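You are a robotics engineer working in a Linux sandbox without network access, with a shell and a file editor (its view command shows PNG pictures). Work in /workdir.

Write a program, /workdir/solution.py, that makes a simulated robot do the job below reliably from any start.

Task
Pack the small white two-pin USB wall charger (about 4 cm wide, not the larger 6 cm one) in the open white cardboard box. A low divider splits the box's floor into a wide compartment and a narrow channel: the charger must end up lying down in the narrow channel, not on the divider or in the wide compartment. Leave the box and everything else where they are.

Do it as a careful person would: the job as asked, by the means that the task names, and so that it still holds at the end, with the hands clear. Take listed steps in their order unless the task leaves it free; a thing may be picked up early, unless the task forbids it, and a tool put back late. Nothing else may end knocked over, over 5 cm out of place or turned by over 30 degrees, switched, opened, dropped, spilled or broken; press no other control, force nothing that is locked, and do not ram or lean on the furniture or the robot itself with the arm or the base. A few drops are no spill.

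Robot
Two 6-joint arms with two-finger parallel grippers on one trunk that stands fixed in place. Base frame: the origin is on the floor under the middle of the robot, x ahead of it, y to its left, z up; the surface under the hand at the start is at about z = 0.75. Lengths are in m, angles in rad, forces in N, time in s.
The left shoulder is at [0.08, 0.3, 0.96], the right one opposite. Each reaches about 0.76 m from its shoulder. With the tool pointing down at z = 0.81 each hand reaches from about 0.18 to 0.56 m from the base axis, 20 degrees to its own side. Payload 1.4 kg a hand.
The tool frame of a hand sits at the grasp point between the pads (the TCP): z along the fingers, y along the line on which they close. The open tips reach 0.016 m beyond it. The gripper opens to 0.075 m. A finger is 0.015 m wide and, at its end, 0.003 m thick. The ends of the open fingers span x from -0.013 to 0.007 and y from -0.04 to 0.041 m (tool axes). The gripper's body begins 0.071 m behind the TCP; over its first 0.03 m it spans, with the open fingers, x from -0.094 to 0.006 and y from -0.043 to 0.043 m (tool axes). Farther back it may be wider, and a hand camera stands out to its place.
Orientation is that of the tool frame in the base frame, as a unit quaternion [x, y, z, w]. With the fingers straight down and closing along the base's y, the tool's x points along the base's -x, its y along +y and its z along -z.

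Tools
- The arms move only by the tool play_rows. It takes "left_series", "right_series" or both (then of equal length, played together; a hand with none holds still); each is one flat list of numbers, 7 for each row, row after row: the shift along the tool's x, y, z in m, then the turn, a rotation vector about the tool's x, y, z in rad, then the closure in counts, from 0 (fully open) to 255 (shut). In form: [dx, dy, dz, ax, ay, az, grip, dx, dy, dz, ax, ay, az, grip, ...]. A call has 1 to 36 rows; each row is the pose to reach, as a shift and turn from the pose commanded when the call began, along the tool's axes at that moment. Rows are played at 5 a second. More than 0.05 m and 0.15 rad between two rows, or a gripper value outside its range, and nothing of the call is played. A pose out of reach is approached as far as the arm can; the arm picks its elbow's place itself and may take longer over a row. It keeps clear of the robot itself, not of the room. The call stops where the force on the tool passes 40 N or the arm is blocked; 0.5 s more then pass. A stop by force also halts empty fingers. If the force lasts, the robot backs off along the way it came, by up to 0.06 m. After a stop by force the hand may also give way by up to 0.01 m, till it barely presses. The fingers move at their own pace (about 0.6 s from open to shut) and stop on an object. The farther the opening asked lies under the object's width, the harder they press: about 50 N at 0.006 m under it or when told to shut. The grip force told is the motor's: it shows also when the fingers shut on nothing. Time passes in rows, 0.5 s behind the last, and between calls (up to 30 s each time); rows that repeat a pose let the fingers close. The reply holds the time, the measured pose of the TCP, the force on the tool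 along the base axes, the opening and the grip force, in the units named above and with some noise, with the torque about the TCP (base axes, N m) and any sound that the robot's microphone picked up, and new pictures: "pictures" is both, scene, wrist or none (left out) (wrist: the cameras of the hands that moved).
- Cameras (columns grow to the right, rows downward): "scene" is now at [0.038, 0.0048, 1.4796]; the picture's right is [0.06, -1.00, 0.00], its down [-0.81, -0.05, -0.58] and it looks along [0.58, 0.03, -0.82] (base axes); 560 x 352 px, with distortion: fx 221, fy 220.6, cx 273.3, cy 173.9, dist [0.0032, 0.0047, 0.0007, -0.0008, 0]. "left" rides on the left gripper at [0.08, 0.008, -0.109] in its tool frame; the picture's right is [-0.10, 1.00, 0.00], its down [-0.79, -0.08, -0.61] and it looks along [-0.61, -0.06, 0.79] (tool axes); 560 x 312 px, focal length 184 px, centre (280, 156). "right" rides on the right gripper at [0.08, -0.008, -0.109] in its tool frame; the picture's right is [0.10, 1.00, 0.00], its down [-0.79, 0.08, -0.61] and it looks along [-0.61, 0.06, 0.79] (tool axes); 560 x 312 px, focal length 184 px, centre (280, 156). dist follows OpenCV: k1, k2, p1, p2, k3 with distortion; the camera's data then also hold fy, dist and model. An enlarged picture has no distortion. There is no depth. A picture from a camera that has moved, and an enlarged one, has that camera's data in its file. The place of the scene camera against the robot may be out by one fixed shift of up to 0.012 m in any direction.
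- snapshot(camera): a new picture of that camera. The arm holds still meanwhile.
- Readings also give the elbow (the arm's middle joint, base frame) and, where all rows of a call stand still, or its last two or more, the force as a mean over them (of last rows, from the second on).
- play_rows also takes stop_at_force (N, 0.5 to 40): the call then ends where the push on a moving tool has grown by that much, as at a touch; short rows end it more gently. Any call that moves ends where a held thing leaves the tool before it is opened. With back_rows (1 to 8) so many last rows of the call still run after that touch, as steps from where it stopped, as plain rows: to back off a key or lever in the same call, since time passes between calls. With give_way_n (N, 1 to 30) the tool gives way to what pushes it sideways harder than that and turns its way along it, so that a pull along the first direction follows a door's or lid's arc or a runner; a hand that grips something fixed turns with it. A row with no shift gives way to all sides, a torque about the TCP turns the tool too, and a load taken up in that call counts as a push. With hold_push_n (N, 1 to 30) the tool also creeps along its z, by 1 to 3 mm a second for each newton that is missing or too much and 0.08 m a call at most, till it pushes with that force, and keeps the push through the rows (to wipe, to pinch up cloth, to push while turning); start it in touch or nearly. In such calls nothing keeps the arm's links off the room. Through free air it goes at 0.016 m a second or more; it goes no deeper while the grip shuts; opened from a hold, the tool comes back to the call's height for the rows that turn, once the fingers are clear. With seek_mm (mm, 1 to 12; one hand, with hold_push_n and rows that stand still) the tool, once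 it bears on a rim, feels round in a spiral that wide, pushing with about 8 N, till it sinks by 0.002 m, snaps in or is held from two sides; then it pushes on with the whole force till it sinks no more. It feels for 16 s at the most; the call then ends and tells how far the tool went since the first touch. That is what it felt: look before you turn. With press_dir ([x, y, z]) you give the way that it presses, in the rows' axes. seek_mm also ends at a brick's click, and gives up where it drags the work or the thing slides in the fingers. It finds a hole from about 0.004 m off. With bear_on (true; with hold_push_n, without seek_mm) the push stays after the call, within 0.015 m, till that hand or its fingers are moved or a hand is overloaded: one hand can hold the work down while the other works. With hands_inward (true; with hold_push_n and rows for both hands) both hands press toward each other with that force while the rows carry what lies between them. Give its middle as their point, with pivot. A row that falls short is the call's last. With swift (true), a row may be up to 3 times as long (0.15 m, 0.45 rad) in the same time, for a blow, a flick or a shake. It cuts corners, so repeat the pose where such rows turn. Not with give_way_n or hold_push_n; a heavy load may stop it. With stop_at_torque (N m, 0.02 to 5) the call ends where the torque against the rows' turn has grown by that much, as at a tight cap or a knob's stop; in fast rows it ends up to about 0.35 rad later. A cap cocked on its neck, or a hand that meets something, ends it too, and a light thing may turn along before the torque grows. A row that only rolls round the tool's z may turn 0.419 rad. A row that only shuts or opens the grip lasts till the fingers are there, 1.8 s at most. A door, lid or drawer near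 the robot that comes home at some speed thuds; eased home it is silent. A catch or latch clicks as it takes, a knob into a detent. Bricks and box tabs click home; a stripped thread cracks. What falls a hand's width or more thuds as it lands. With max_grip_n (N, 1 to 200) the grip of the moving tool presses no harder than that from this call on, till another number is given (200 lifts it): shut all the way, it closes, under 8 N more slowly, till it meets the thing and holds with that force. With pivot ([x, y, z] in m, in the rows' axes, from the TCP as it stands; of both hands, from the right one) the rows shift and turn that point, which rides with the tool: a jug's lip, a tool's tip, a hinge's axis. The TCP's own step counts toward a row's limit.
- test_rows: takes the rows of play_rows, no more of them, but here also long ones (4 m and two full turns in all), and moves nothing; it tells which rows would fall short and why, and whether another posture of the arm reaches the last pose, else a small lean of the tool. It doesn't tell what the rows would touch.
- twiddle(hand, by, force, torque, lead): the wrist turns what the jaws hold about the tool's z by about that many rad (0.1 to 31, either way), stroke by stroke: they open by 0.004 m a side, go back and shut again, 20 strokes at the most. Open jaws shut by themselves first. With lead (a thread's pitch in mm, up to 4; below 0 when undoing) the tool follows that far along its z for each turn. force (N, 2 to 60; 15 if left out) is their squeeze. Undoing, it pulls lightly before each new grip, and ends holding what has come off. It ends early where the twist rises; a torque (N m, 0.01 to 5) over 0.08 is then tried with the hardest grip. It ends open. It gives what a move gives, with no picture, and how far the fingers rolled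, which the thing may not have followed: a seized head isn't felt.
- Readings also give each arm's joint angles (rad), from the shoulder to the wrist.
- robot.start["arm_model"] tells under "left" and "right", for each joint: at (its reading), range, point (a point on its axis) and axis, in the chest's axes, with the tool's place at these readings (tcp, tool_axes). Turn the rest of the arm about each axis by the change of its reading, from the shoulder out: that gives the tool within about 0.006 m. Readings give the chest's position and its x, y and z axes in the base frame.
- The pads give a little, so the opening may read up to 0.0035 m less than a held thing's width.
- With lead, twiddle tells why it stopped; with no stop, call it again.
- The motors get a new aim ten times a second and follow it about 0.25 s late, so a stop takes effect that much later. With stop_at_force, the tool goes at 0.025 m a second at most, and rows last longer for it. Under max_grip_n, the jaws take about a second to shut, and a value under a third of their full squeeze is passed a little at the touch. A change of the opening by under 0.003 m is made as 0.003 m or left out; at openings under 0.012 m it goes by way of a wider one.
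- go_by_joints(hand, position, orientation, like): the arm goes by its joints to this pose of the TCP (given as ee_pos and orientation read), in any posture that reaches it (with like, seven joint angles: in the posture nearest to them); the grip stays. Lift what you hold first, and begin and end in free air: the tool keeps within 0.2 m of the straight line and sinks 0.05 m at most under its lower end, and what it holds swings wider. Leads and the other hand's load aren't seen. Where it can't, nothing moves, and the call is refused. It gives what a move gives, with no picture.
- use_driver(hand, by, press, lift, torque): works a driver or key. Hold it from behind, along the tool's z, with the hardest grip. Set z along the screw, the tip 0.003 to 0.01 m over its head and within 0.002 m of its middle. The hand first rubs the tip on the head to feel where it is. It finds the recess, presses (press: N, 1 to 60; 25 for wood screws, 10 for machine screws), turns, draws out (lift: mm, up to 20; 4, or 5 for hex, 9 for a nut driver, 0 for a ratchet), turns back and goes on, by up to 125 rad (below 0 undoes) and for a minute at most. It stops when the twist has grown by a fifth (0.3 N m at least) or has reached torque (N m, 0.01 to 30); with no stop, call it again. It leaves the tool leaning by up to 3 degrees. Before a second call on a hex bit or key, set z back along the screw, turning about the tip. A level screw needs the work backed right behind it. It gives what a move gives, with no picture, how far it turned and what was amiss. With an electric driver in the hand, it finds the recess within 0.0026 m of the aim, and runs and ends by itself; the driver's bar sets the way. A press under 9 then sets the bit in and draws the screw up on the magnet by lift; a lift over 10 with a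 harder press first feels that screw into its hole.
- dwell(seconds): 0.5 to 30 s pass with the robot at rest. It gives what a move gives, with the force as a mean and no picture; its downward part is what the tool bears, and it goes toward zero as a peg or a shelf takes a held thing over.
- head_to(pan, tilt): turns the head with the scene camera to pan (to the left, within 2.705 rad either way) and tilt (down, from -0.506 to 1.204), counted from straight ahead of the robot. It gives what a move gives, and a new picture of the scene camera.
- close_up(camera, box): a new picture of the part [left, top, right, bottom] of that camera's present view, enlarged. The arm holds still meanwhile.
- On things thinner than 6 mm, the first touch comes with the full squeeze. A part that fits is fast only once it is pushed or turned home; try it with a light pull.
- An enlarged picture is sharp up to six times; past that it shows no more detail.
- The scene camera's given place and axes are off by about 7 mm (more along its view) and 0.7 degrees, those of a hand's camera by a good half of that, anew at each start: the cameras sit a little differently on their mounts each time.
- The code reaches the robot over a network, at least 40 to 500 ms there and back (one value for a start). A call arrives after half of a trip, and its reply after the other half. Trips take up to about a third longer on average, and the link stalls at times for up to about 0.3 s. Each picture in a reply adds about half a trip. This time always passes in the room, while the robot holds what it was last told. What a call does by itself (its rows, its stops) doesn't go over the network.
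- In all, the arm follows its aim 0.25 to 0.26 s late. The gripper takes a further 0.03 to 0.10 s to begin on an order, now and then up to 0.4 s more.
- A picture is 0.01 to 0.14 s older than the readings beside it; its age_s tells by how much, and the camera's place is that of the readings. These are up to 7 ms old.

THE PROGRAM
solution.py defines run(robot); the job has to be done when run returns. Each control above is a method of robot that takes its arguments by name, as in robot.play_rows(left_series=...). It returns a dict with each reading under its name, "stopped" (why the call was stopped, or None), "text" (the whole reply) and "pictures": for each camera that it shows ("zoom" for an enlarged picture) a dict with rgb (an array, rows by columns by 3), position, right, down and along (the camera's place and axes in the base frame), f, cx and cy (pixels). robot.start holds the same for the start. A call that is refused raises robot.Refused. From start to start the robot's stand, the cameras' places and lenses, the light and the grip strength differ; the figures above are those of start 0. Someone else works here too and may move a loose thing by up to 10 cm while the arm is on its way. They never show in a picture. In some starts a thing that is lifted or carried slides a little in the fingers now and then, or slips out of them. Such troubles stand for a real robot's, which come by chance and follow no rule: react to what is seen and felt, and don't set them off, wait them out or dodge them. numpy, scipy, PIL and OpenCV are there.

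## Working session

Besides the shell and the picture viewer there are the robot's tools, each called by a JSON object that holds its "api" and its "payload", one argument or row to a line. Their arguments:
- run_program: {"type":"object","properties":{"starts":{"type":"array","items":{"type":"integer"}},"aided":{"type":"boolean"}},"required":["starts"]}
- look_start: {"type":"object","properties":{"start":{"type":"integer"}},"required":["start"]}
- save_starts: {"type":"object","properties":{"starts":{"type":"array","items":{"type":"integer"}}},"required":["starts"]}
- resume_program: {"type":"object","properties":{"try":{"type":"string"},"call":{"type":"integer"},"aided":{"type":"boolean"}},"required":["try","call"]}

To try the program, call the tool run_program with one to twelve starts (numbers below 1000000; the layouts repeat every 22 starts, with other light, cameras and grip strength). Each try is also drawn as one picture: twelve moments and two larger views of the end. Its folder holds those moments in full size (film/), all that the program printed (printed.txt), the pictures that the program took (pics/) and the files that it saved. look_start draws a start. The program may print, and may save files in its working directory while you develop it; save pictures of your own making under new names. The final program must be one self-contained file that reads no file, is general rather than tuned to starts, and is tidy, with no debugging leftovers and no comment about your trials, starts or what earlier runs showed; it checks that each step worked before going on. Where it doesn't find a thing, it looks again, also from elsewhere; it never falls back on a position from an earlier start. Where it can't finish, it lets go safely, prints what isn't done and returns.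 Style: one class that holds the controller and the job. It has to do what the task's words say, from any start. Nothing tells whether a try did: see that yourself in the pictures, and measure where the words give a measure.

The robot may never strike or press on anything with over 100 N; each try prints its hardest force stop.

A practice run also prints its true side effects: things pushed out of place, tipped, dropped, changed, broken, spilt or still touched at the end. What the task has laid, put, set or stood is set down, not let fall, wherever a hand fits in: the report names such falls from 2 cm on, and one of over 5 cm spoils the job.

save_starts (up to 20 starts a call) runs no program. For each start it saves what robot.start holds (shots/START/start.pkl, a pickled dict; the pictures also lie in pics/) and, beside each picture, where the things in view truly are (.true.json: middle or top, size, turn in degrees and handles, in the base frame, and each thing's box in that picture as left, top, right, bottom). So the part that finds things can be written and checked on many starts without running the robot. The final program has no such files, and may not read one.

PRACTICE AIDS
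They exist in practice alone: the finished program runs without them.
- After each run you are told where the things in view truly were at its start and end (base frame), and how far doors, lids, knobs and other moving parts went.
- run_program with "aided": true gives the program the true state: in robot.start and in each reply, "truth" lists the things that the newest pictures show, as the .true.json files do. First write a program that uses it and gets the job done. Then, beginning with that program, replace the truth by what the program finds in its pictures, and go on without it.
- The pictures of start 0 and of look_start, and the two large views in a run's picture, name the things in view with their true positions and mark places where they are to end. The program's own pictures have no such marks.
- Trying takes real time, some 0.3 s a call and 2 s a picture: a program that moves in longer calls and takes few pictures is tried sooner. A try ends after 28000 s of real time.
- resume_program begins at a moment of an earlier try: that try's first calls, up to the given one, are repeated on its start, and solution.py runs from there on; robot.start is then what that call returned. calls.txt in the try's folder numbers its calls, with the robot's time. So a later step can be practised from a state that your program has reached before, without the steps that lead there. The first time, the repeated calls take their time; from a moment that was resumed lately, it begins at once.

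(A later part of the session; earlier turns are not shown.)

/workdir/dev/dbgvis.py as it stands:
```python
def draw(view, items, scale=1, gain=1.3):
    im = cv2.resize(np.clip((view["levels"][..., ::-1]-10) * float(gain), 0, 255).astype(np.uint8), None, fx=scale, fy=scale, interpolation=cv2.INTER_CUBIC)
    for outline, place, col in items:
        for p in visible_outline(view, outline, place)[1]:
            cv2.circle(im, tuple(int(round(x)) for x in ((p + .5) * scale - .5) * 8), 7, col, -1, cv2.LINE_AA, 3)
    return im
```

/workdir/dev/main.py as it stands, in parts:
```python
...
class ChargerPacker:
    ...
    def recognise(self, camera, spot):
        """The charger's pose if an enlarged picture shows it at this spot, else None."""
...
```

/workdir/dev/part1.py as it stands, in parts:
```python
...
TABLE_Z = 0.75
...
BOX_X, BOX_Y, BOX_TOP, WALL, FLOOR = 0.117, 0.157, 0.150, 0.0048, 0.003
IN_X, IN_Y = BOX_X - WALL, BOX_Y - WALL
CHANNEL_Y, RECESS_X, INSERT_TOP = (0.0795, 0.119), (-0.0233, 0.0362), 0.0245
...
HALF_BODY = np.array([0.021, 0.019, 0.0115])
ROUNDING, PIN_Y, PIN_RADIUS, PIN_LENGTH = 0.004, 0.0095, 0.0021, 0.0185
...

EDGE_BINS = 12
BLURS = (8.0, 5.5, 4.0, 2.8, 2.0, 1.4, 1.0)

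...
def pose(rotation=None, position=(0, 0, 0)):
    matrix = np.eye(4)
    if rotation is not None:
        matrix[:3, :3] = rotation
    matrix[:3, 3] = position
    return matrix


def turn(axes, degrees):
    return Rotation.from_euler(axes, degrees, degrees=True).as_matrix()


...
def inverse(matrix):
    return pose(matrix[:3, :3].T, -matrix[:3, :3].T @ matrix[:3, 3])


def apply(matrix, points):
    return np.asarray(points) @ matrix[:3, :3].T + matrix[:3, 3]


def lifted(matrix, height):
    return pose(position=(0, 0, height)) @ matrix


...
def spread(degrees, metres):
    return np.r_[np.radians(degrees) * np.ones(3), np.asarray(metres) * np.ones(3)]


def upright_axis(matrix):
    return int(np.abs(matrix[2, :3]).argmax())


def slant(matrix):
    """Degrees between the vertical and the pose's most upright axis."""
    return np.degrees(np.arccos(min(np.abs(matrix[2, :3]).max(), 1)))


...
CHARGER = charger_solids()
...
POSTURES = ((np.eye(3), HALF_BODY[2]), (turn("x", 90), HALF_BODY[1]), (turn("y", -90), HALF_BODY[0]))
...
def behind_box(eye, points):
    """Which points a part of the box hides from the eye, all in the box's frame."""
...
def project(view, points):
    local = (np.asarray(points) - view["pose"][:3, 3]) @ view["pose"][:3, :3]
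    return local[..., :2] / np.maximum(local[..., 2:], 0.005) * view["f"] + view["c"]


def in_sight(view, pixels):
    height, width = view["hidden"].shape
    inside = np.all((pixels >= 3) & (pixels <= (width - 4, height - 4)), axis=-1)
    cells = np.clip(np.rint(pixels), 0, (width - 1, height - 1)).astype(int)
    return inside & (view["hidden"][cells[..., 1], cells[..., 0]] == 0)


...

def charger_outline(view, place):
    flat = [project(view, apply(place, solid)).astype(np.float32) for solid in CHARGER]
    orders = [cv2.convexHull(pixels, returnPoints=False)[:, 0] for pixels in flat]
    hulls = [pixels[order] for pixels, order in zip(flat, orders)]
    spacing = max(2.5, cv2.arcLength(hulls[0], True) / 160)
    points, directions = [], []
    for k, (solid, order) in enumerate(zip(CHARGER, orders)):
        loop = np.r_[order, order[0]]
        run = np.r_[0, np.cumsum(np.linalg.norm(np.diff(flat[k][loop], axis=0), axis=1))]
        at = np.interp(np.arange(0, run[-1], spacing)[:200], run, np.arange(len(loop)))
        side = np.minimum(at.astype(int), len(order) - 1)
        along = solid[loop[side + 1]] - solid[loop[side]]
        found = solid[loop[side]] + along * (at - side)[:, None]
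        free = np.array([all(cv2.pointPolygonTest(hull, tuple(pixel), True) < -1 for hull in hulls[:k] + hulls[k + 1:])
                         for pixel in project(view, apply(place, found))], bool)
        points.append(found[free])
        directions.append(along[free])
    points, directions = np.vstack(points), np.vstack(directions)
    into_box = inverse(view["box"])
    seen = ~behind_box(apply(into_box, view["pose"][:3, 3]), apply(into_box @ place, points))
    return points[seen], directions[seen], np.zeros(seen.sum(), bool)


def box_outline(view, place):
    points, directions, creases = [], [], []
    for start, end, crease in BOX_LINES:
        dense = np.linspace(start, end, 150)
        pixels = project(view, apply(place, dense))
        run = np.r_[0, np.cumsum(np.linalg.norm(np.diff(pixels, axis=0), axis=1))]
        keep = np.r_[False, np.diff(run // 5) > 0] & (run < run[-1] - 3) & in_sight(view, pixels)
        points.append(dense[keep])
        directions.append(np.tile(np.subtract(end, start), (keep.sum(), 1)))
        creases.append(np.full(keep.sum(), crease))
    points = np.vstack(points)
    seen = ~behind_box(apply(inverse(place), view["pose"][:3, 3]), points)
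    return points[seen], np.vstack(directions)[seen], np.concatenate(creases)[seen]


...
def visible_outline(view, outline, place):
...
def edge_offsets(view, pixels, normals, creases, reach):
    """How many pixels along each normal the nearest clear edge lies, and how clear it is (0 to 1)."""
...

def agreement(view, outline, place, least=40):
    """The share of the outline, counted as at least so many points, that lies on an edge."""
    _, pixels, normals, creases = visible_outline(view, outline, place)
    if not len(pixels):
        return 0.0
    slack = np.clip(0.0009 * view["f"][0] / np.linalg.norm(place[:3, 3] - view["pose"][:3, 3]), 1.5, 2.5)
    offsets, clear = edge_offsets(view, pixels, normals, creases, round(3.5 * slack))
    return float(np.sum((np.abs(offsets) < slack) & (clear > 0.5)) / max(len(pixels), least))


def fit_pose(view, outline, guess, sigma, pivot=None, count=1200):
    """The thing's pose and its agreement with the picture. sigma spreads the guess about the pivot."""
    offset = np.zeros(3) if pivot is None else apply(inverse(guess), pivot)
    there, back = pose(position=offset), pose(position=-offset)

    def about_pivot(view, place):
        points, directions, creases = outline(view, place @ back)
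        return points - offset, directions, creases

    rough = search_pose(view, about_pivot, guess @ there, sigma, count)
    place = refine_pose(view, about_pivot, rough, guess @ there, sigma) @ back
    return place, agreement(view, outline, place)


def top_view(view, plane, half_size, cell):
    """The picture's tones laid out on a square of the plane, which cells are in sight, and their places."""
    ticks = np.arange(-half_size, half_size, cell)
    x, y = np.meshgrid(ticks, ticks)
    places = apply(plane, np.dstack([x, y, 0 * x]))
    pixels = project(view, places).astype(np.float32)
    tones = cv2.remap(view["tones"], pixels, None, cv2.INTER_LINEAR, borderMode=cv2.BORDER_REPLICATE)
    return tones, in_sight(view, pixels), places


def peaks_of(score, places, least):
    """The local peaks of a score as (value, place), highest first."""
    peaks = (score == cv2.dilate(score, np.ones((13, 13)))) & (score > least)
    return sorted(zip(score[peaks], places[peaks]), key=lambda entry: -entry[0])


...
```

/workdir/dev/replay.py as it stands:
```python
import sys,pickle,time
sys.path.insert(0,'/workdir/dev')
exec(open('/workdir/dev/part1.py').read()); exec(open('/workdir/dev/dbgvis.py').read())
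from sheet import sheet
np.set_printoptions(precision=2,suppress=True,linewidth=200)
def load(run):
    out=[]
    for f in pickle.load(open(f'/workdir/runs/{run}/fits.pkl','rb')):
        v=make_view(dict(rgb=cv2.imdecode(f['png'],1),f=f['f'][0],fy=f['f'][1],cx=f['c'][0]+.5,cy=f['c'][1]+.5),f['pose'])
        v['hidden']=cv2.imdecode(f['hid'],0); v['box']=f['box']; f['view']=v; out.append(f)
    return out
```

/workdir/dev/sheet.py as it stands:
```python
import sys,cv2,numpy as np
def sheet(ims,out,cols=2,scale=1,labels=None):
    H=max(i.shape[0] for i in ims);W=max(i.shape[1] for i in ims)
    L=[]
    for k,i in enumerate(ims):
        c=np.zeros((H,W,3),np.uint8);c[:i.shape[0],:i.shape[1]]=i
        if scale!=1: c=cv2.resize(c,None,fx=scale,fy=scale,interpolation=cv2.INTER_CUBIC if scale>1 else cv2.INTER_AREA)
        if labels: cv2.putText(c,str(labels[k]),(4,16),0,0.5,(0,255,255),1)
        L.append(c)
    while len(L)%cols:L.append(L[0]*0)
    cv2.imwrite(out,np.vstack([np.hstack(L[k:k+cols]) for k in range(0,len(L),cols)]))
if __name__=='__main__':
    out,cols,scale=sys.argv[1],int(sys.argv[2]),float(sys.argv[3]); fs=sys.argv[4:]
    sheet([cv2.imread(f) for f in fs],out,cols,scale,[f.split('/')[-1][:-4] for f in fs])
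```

View /tmp/s.png

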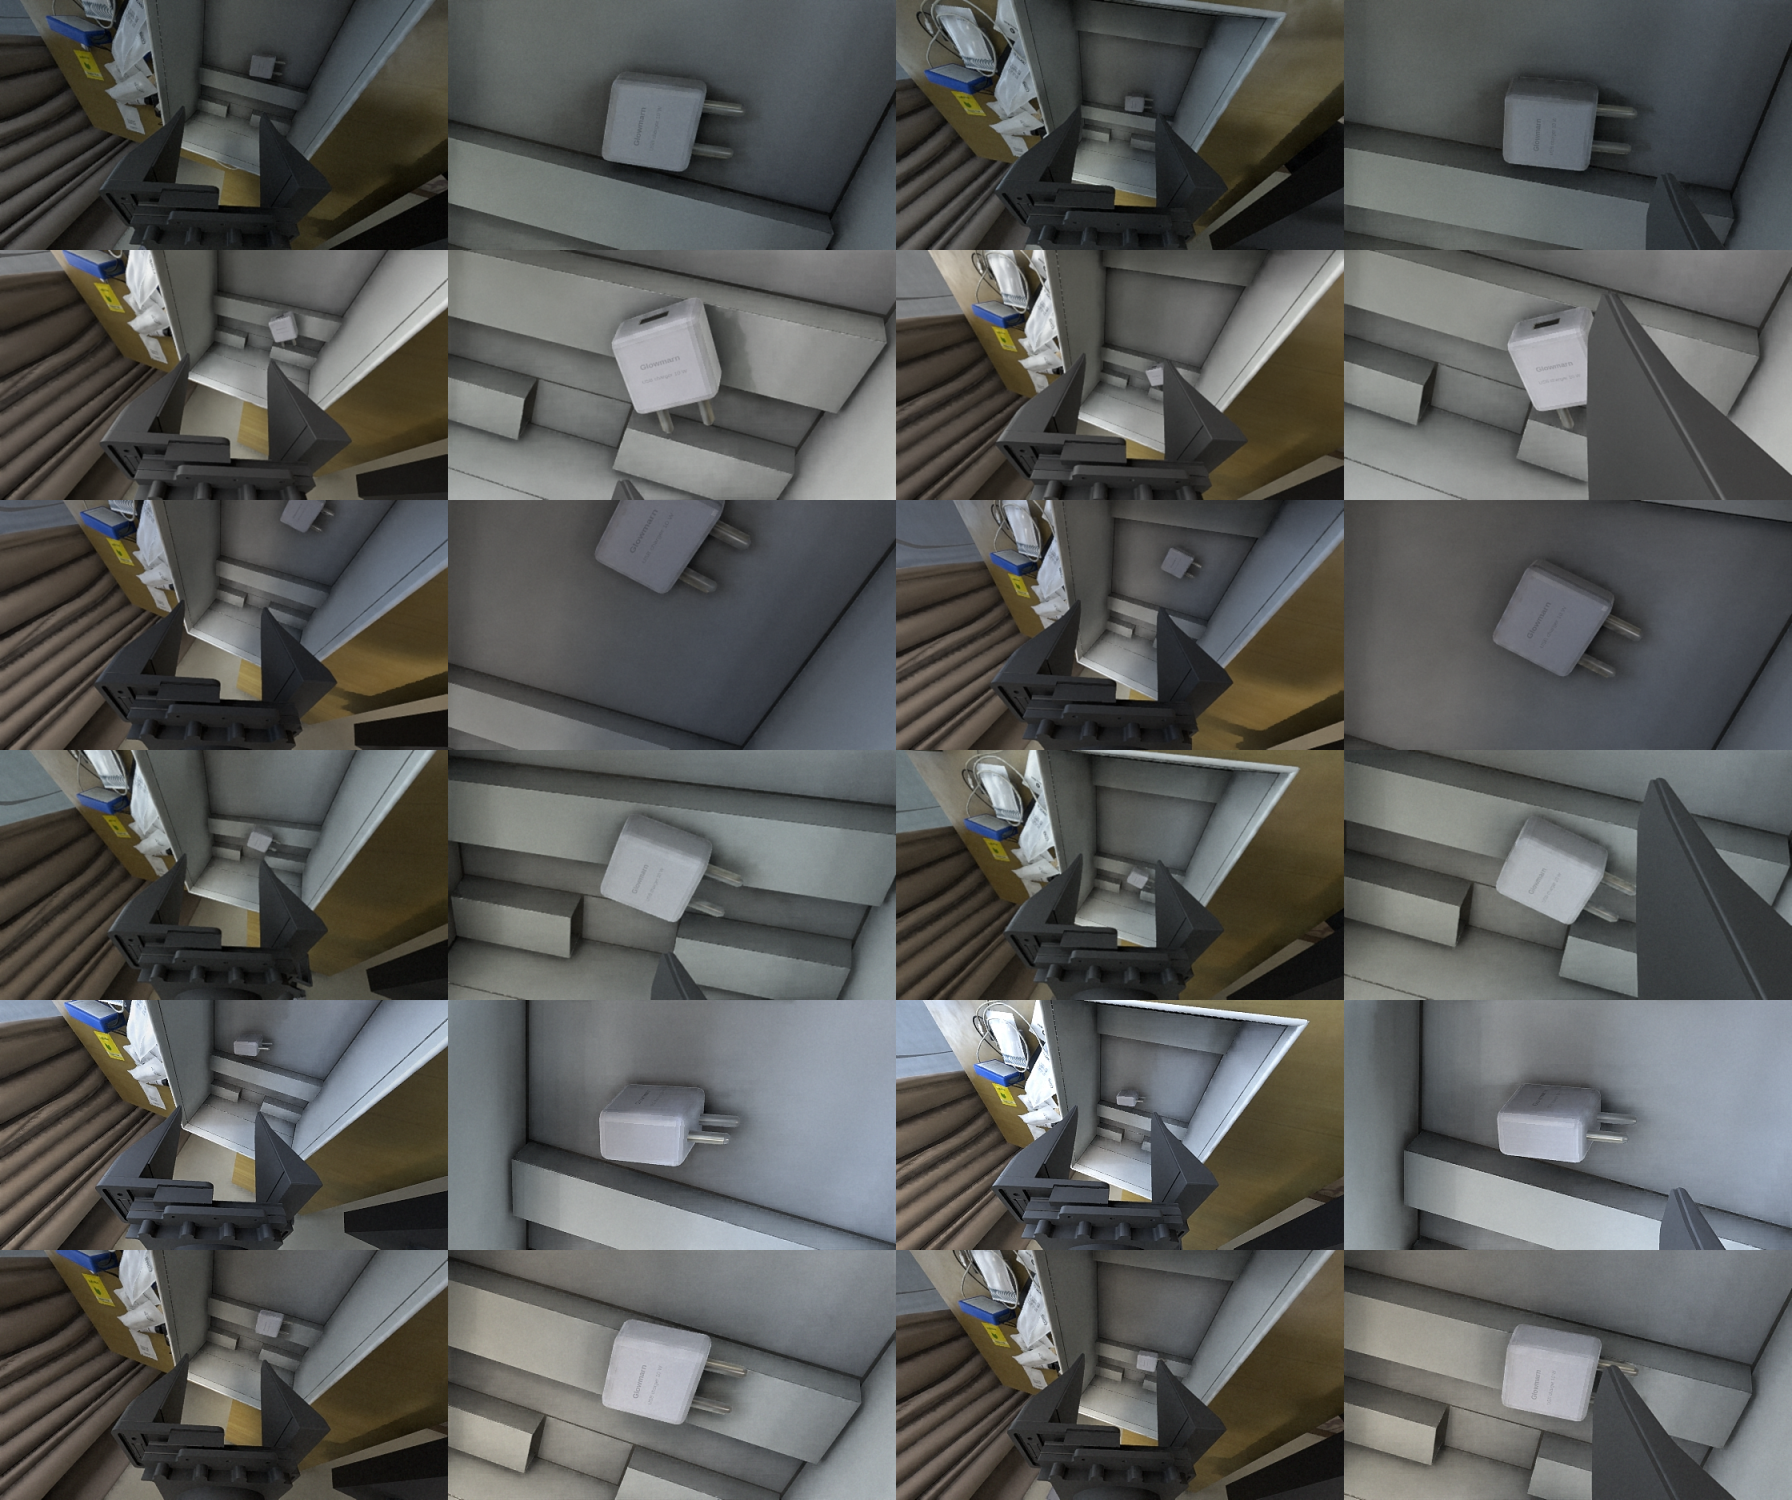

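```bash
cd /workdir && python3 - <<'EOF'
p=open('dev/part1.py').read()
a=p.index('def charger_outline'); b=p.index('def box_outline')
p=p[:a]+'''def charger_contour(view, place):
    """Evenly spaced points all round the charger as the camera sees it, and the contour's directions there."""
    eye = apply(inverse(place), view["pose"][:3, 3])
    flat = [project(view, apply(place, solid)).astype(np.float32) for solid in CHARGER]
    orders = [cv2.convexHull(pixels, returnPoints=False)[:, 0] for pixels in flat]
    near_pin, far_pin = (1, 2) if eye[1] > 0 else (2, 1)
    spacing = CONTOUR_STEP * view["f"][0] / max(apply(inverse(view["pose"]), place[:3, 3])[2], 0.02)
    points, directions, in_front = [], [], []
    for k in (near_pin, far_pin, 0) if eye[0] > HALF_BODY[0] else (0, near_pin, far_pin):
        loop = np.r_[orders[k], orders[k][0]]
        run = np.r_[0, np.cumsum(np.linalg.norm(np.diff(flat[k][loop], axis=0), axis=1))]
        at = np.interp(np.arange(0, min(run[-1], 400 * spacing), spacing), run, np.arange(len(loop)))
        side = np.minimum(at.astype(int), len(loop) - 2)
        along = CHARGER[k][loop[side + 1]] - CHARGER[k][loop[side]]
        found = CHARGER[k][loop[side]] + along * (at - side)[:, None]
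        free = np.array([all(cv2.pointPolygonTest(hull, tuple(pixel), True) < -1 for hull in in_front)
                         for pixel in project(view, apply(place, found))], bool)
        points.append(found[free])
        directions.append(along[free])
        in_front.append(flat[k][orders[k]])
    return np.vstack(points), np.vstack(directions)


def clear_of_box(view, place, points, directions):
    into_box = inverse(view["box"])
    seen = ~behind_box(apply(into_box, view["pose"][:3, 3]), apply(into_box @ place, points))
    return points[seen], directions[seen], np.zeros(seen.sum(), bool)


def charger_outline(view, place):
    return clear_of_box(view, place, *charger_contour(view, place))


def charger_ridges(view, place):
    """The outline of the rounded edges that lie between two faces in sight."""
    eye = apply(inverse(place), view["pose"][:3, 3])
    facing = np.abs(eye) - HALF_BODY > 0.12 * np.linalg.norm(eye)
    samples = [(np.where(axis, at, np.sign(eye) * (HALF_BODY - 0.3 * ROUNDING)), axis)
               for axis, half in zip(np.eye(3), HALF_BODY - ROUNDING) if facing[axis == 0].all()
               for at in np.arange(-half, half, 1.5 * CONTOUR_STEP)]
    return clear_of_box(view, place, *np.reshape(samples, (-1, 2, 3)).swapaxes(0, 1))


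'''+p[b:]
a=p.index('def agreement'); b=p.index('def fit_pose')
p=p[:a]+'''def matches(view, outline, place, metres=0.0008):
    """The outline's points in sight, and which of them have a clear edge this near."""
    points, pixels, normals, creases = visible_outline(view, outline, place)
    if not len(points):
        return points, np.zeros(0, bool)
    slack = np.clip(metres * view["f"][0] / np.linalg.norm(place[:3, 3] - view["pose"][:3, 3]), 1.5, 8)
    offsets, clear = edge_offsets(view, pixels, normals, creases, round(slack) + 3)
    return points, (np.abs(offsets) < slack) & (clear > 0.5)


def agreement(view, outline, place):
    """The share of the outline that lies on edges; a mere scrap of outline does not count for much."""
    points, hits = matches(view, outline, place)
    return hits.sum() / max(len(points), 40)


def evidence(view, place):
    """How much of the picture a charger in this pose explains, for choosing between poses."""
    outline, ridges = matches(view, charger_outline, place)[1], matches(view, charger_ridges, place, 0.002)[1]
    return (outline - 0.4).sum() + 0.5 * (ridges - 0.3).sum()


def looks_like_charger(view, place):
    """Whether most of a charger in this pose is in sight, with matching body and pins, and is a plain white."""
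    points, hits = matches(view, charger_outline, place)
    pins = points[:, 0] > HALF_BODY[0] + 0.002
    if len(points) < 0.6 * len(charger_contour(view, place)[0]) or pins.sum() < 8:
        return False
    up = upright_axis(place)
    face = np.array(list(itertools.product(np.linspace(-0.6, 0.6, 5), repeat=3)))
    face[:, up] = np.sign(place[2, up])
    pixels = project(view, apply(place, face * HALF_BODY)).astype(np.float32)
    light, blue = cv2.remap(view["tones"], pixels[None], None, cv2.INTER_LINEAR, borderMode=cv2.BORDER_REPLICATE)[0].T
    plain_white = np.median(blue) > -0.3 and np.median(np.abs(light - np.median(light))) < 0.08
    looks_like_charger.info = (len(points) / len(charger_contour(view, place)[0]), hits[~pins].mean(), hits[pins].mean(), np.median(blue), np.median(np.abs(light - np.median(light))))
    return plain_white and hits[~pins].mean() > 0.7 and hits[pins].mean() > 0.6


'''+p[b:]
p=p.replace('''def top_view(''','''def recognise(view, spot, supports):
    """The charger's pose if the view shows it about this spot, resting at one of these heights, else None."""
    eye = view["pose"][:3, 3]
    slants = (1,) if len(supports) == 1 else (1, 14)
    best, most = None, 0
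    for support, (posture, half), yaw, free in itertools.product(supports, POSTURES, range(0, 360, 45), slants):
        middle = eye + (spot - eye) * (TABLE_Z + support + half - eye[2]) / (spot[2] - eye[2])
        guess, sigma = pose(turn("z", yaw) @ posture, middle), spread((free, free, 18), (0.007, 0.007, 0.003))
        place = fit_pose(view, charger_outline, guess, sigma, count=500)[0]
        score = evidence(view, place) - 0.5 * free
        if score > most:
            best, most = place, score
    recognise.best = best
    return best if best is not None and looks_like_charger(view, best) else None


def top_view(''')
p+='''

def busy_spots(view, box, cell=0.002):
    """Places inside the box with edges in all directions that are not the box's own, clearest first."""
    own = np.zeros_like(view["hidden"])
    for pixel in visible_outline(view, box_outline, box)[1]:
        cv2.circle(own, tuple(np.rint(pixel).astype(int)), 4, 1, -1)
    tones, seen, places = top_view({**view, "hidden": view["hidden"] | own}, lifted(box, INSERT_TOP), BOX_Y, cell)
    inside = np.all(np.abs(apply(inverse(box), places)[..., :2]) < (IN_X, IN_Y), axis=-1)
    down, right = np.gradient(cv2.GaussianBlur(tones[..., 0], (0, 0), 0.7))
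    weight = (seen & inside) / (down ** 2 + right ** 2 + 0.03 ** 2)
    a, b, c = (cv2.GaussianBlur(weight * term, (0, 0), 0.017 / cell) for term in (down ** 2, down * right, right ** 2))
    weakest = (a + c) / 2 - np.hypot((a - c) / 2, b)
    return [place for _, place in peaks_of(weakest * inside, places, 0.01)]
'''
p=p.replace("EDGE_BINS = 12\n","CONTOUR_STEP = 0.0012\nEDGE_BINS = 12\n")
open('dev/part1.py','w').write(p)
EOF
cat > dev/t_rec.py <<'EOF'
exec(open('/workdir/dev/replay.py').read())
ims=[]
for s in (12,14,15,16,17,18):
    F=load(f'012_start{s}')[-4:]
    for w,z in (F[:2],F[2:]):
        v={**w['view'],'pose':z['view']['pose']}; box=z['box']
        spots=busy_spots(v,box); tp=project(v,z['guess'][:3,3])
        print(s,'spots px off',[int(np.linalg.norm(project(v,k)-tp)) for k in spots[:5]])
        for k in spots[:3]:
            if not in_sight(z['view'],project(z['view'],k)): continue
            t=time.time(); looks_like_charger.info=None; r=recognise(z['view'],k,(FLOOR,INSERT_TOP)); b=recognise.best
            if b is None: continue
            print('   ',r is not None,np.array(looks_like_charger.info),'ev %.0f'%evidence(z['view'],b),(apply(b,(.0095,0,0))-z['guess'][:3,3])*1e3,'slant %.0f'%slant(b),'%.0fs'%(time.time()-t))
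            ims.append(draw(z['view'],[(charger_outline,b,(0,0,255) if r is None else (0,255,0)),(charger_ridges,b,(255,0,0))]))
sheet(ims,'/tmp/s.png',4,.8)
EOF
python3 dev/t_rec.py
```

```text
12 spots px off [10, 50, 62, 53, 67]
    True [1.   0.99 0.91 0.12 0.02] ev 126 [ 0.85 -0.36  1.2 ] slant 5 8s
    False [1.   0.71 0.   0.12 0.02] ev 28 [ 8.82 -5.26 39.56] slant 2 7s
12 spots px off [8, 85, 70, 120, 113]
    True [1.   1.   0.83 0.13 0.02] ev 117 [ 0.44 -2.31  3.57] slant 1 7s
14 spots px off [15, 53, 13, 72, 39]
    True [1.   1.   0.8  0.03 0.01] ev 118 [ 0.32 -1.82  3.12] slant 0 7s
    False None ev 62 [-63.42 -13.96 -16.19] slant 0 7s
    True [1.   1.   0.8  0.03 0.01] ev 118 [ 0.31 -1.71  2.91] slant 0 7s
14 spots px off [122, 122, 50, 23, 31]
    False None ev 23 [-55.52 -71.77  -0.91] slant 0 5s
15 spots px off [18, 62, 92, 131, 89]
    False [0.75 0.99 0.51 0.1  0.01] ev 69 [-0.11 -0.32  1.88] slant 0 7s
15 spots px off [11, 19, 65, 105, 55]
    True [1.   0.98 0.78 0.1  0.01] ev 116 [-0.45 -0.09  3.58] slant 0 7s
    True [1.   0.98 0.8  0.1  0.01] ev 117 [-0.44 -0.1   3.63] slant 0 7s
16 spots px off [4, 16, 20, 67, 48]
    True [1.   0.98 0.97 0.06 0.01] ev 123 [-0.3  -0.99  2.05] slant 0 7s
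    True [1.   0.98 0.92 0.06 0.01] ev 119 [-0.32 -1.13  2.22] slant 0 7s
    False [0.79 0.77 0.54 0.05 0.01] ev 41 [0.32 1.39 1.19] slant 0 7s
16 spots px off [15, 102, 98, 3, 53]
    True [0.98 1.   0.86 0.05 0.01] ev 112 [ 0.31 -0.72  1.88] slant 0 7s
17 spots px off [11, 33, 81, 64, 72]
    True [1.   0.99 0.86 0.07 0.04] ev 123 [ 0.88 -0.76  1.13] slant 0 8s
    False [1.   0.54 0.51 0.05 0.16] ev 32 [48.21 16.66 -5.57] slant 0 7s
17 spots px off [5, 22, 63, 109, 116]
    True [1.   1.   0.94 0.09 0.05] ev 125 [ 0.57 -3.8   3.03] slant 0 8s
    True [1.   1.   0.9  0.09 0.05] ev 123 [ 0.79 -3.44  2.37] slant 0 7s
18 spots px off [17, 24, 58, 63, 28]
    True [1.   1.   0.86 0.04 0.01] ev 123 [-0.17 -0.07  0.95] slant 0 8s
    True [1.   1.   0.86 0.04 0.01] ev 122 [-0.15 -0.06  0.93] slant 0 7s
    False None ev 11 [-54.43 -54.19  -0.49] slant 0 6s
18 spots px off [105, 103, 51, 44, 19]
```

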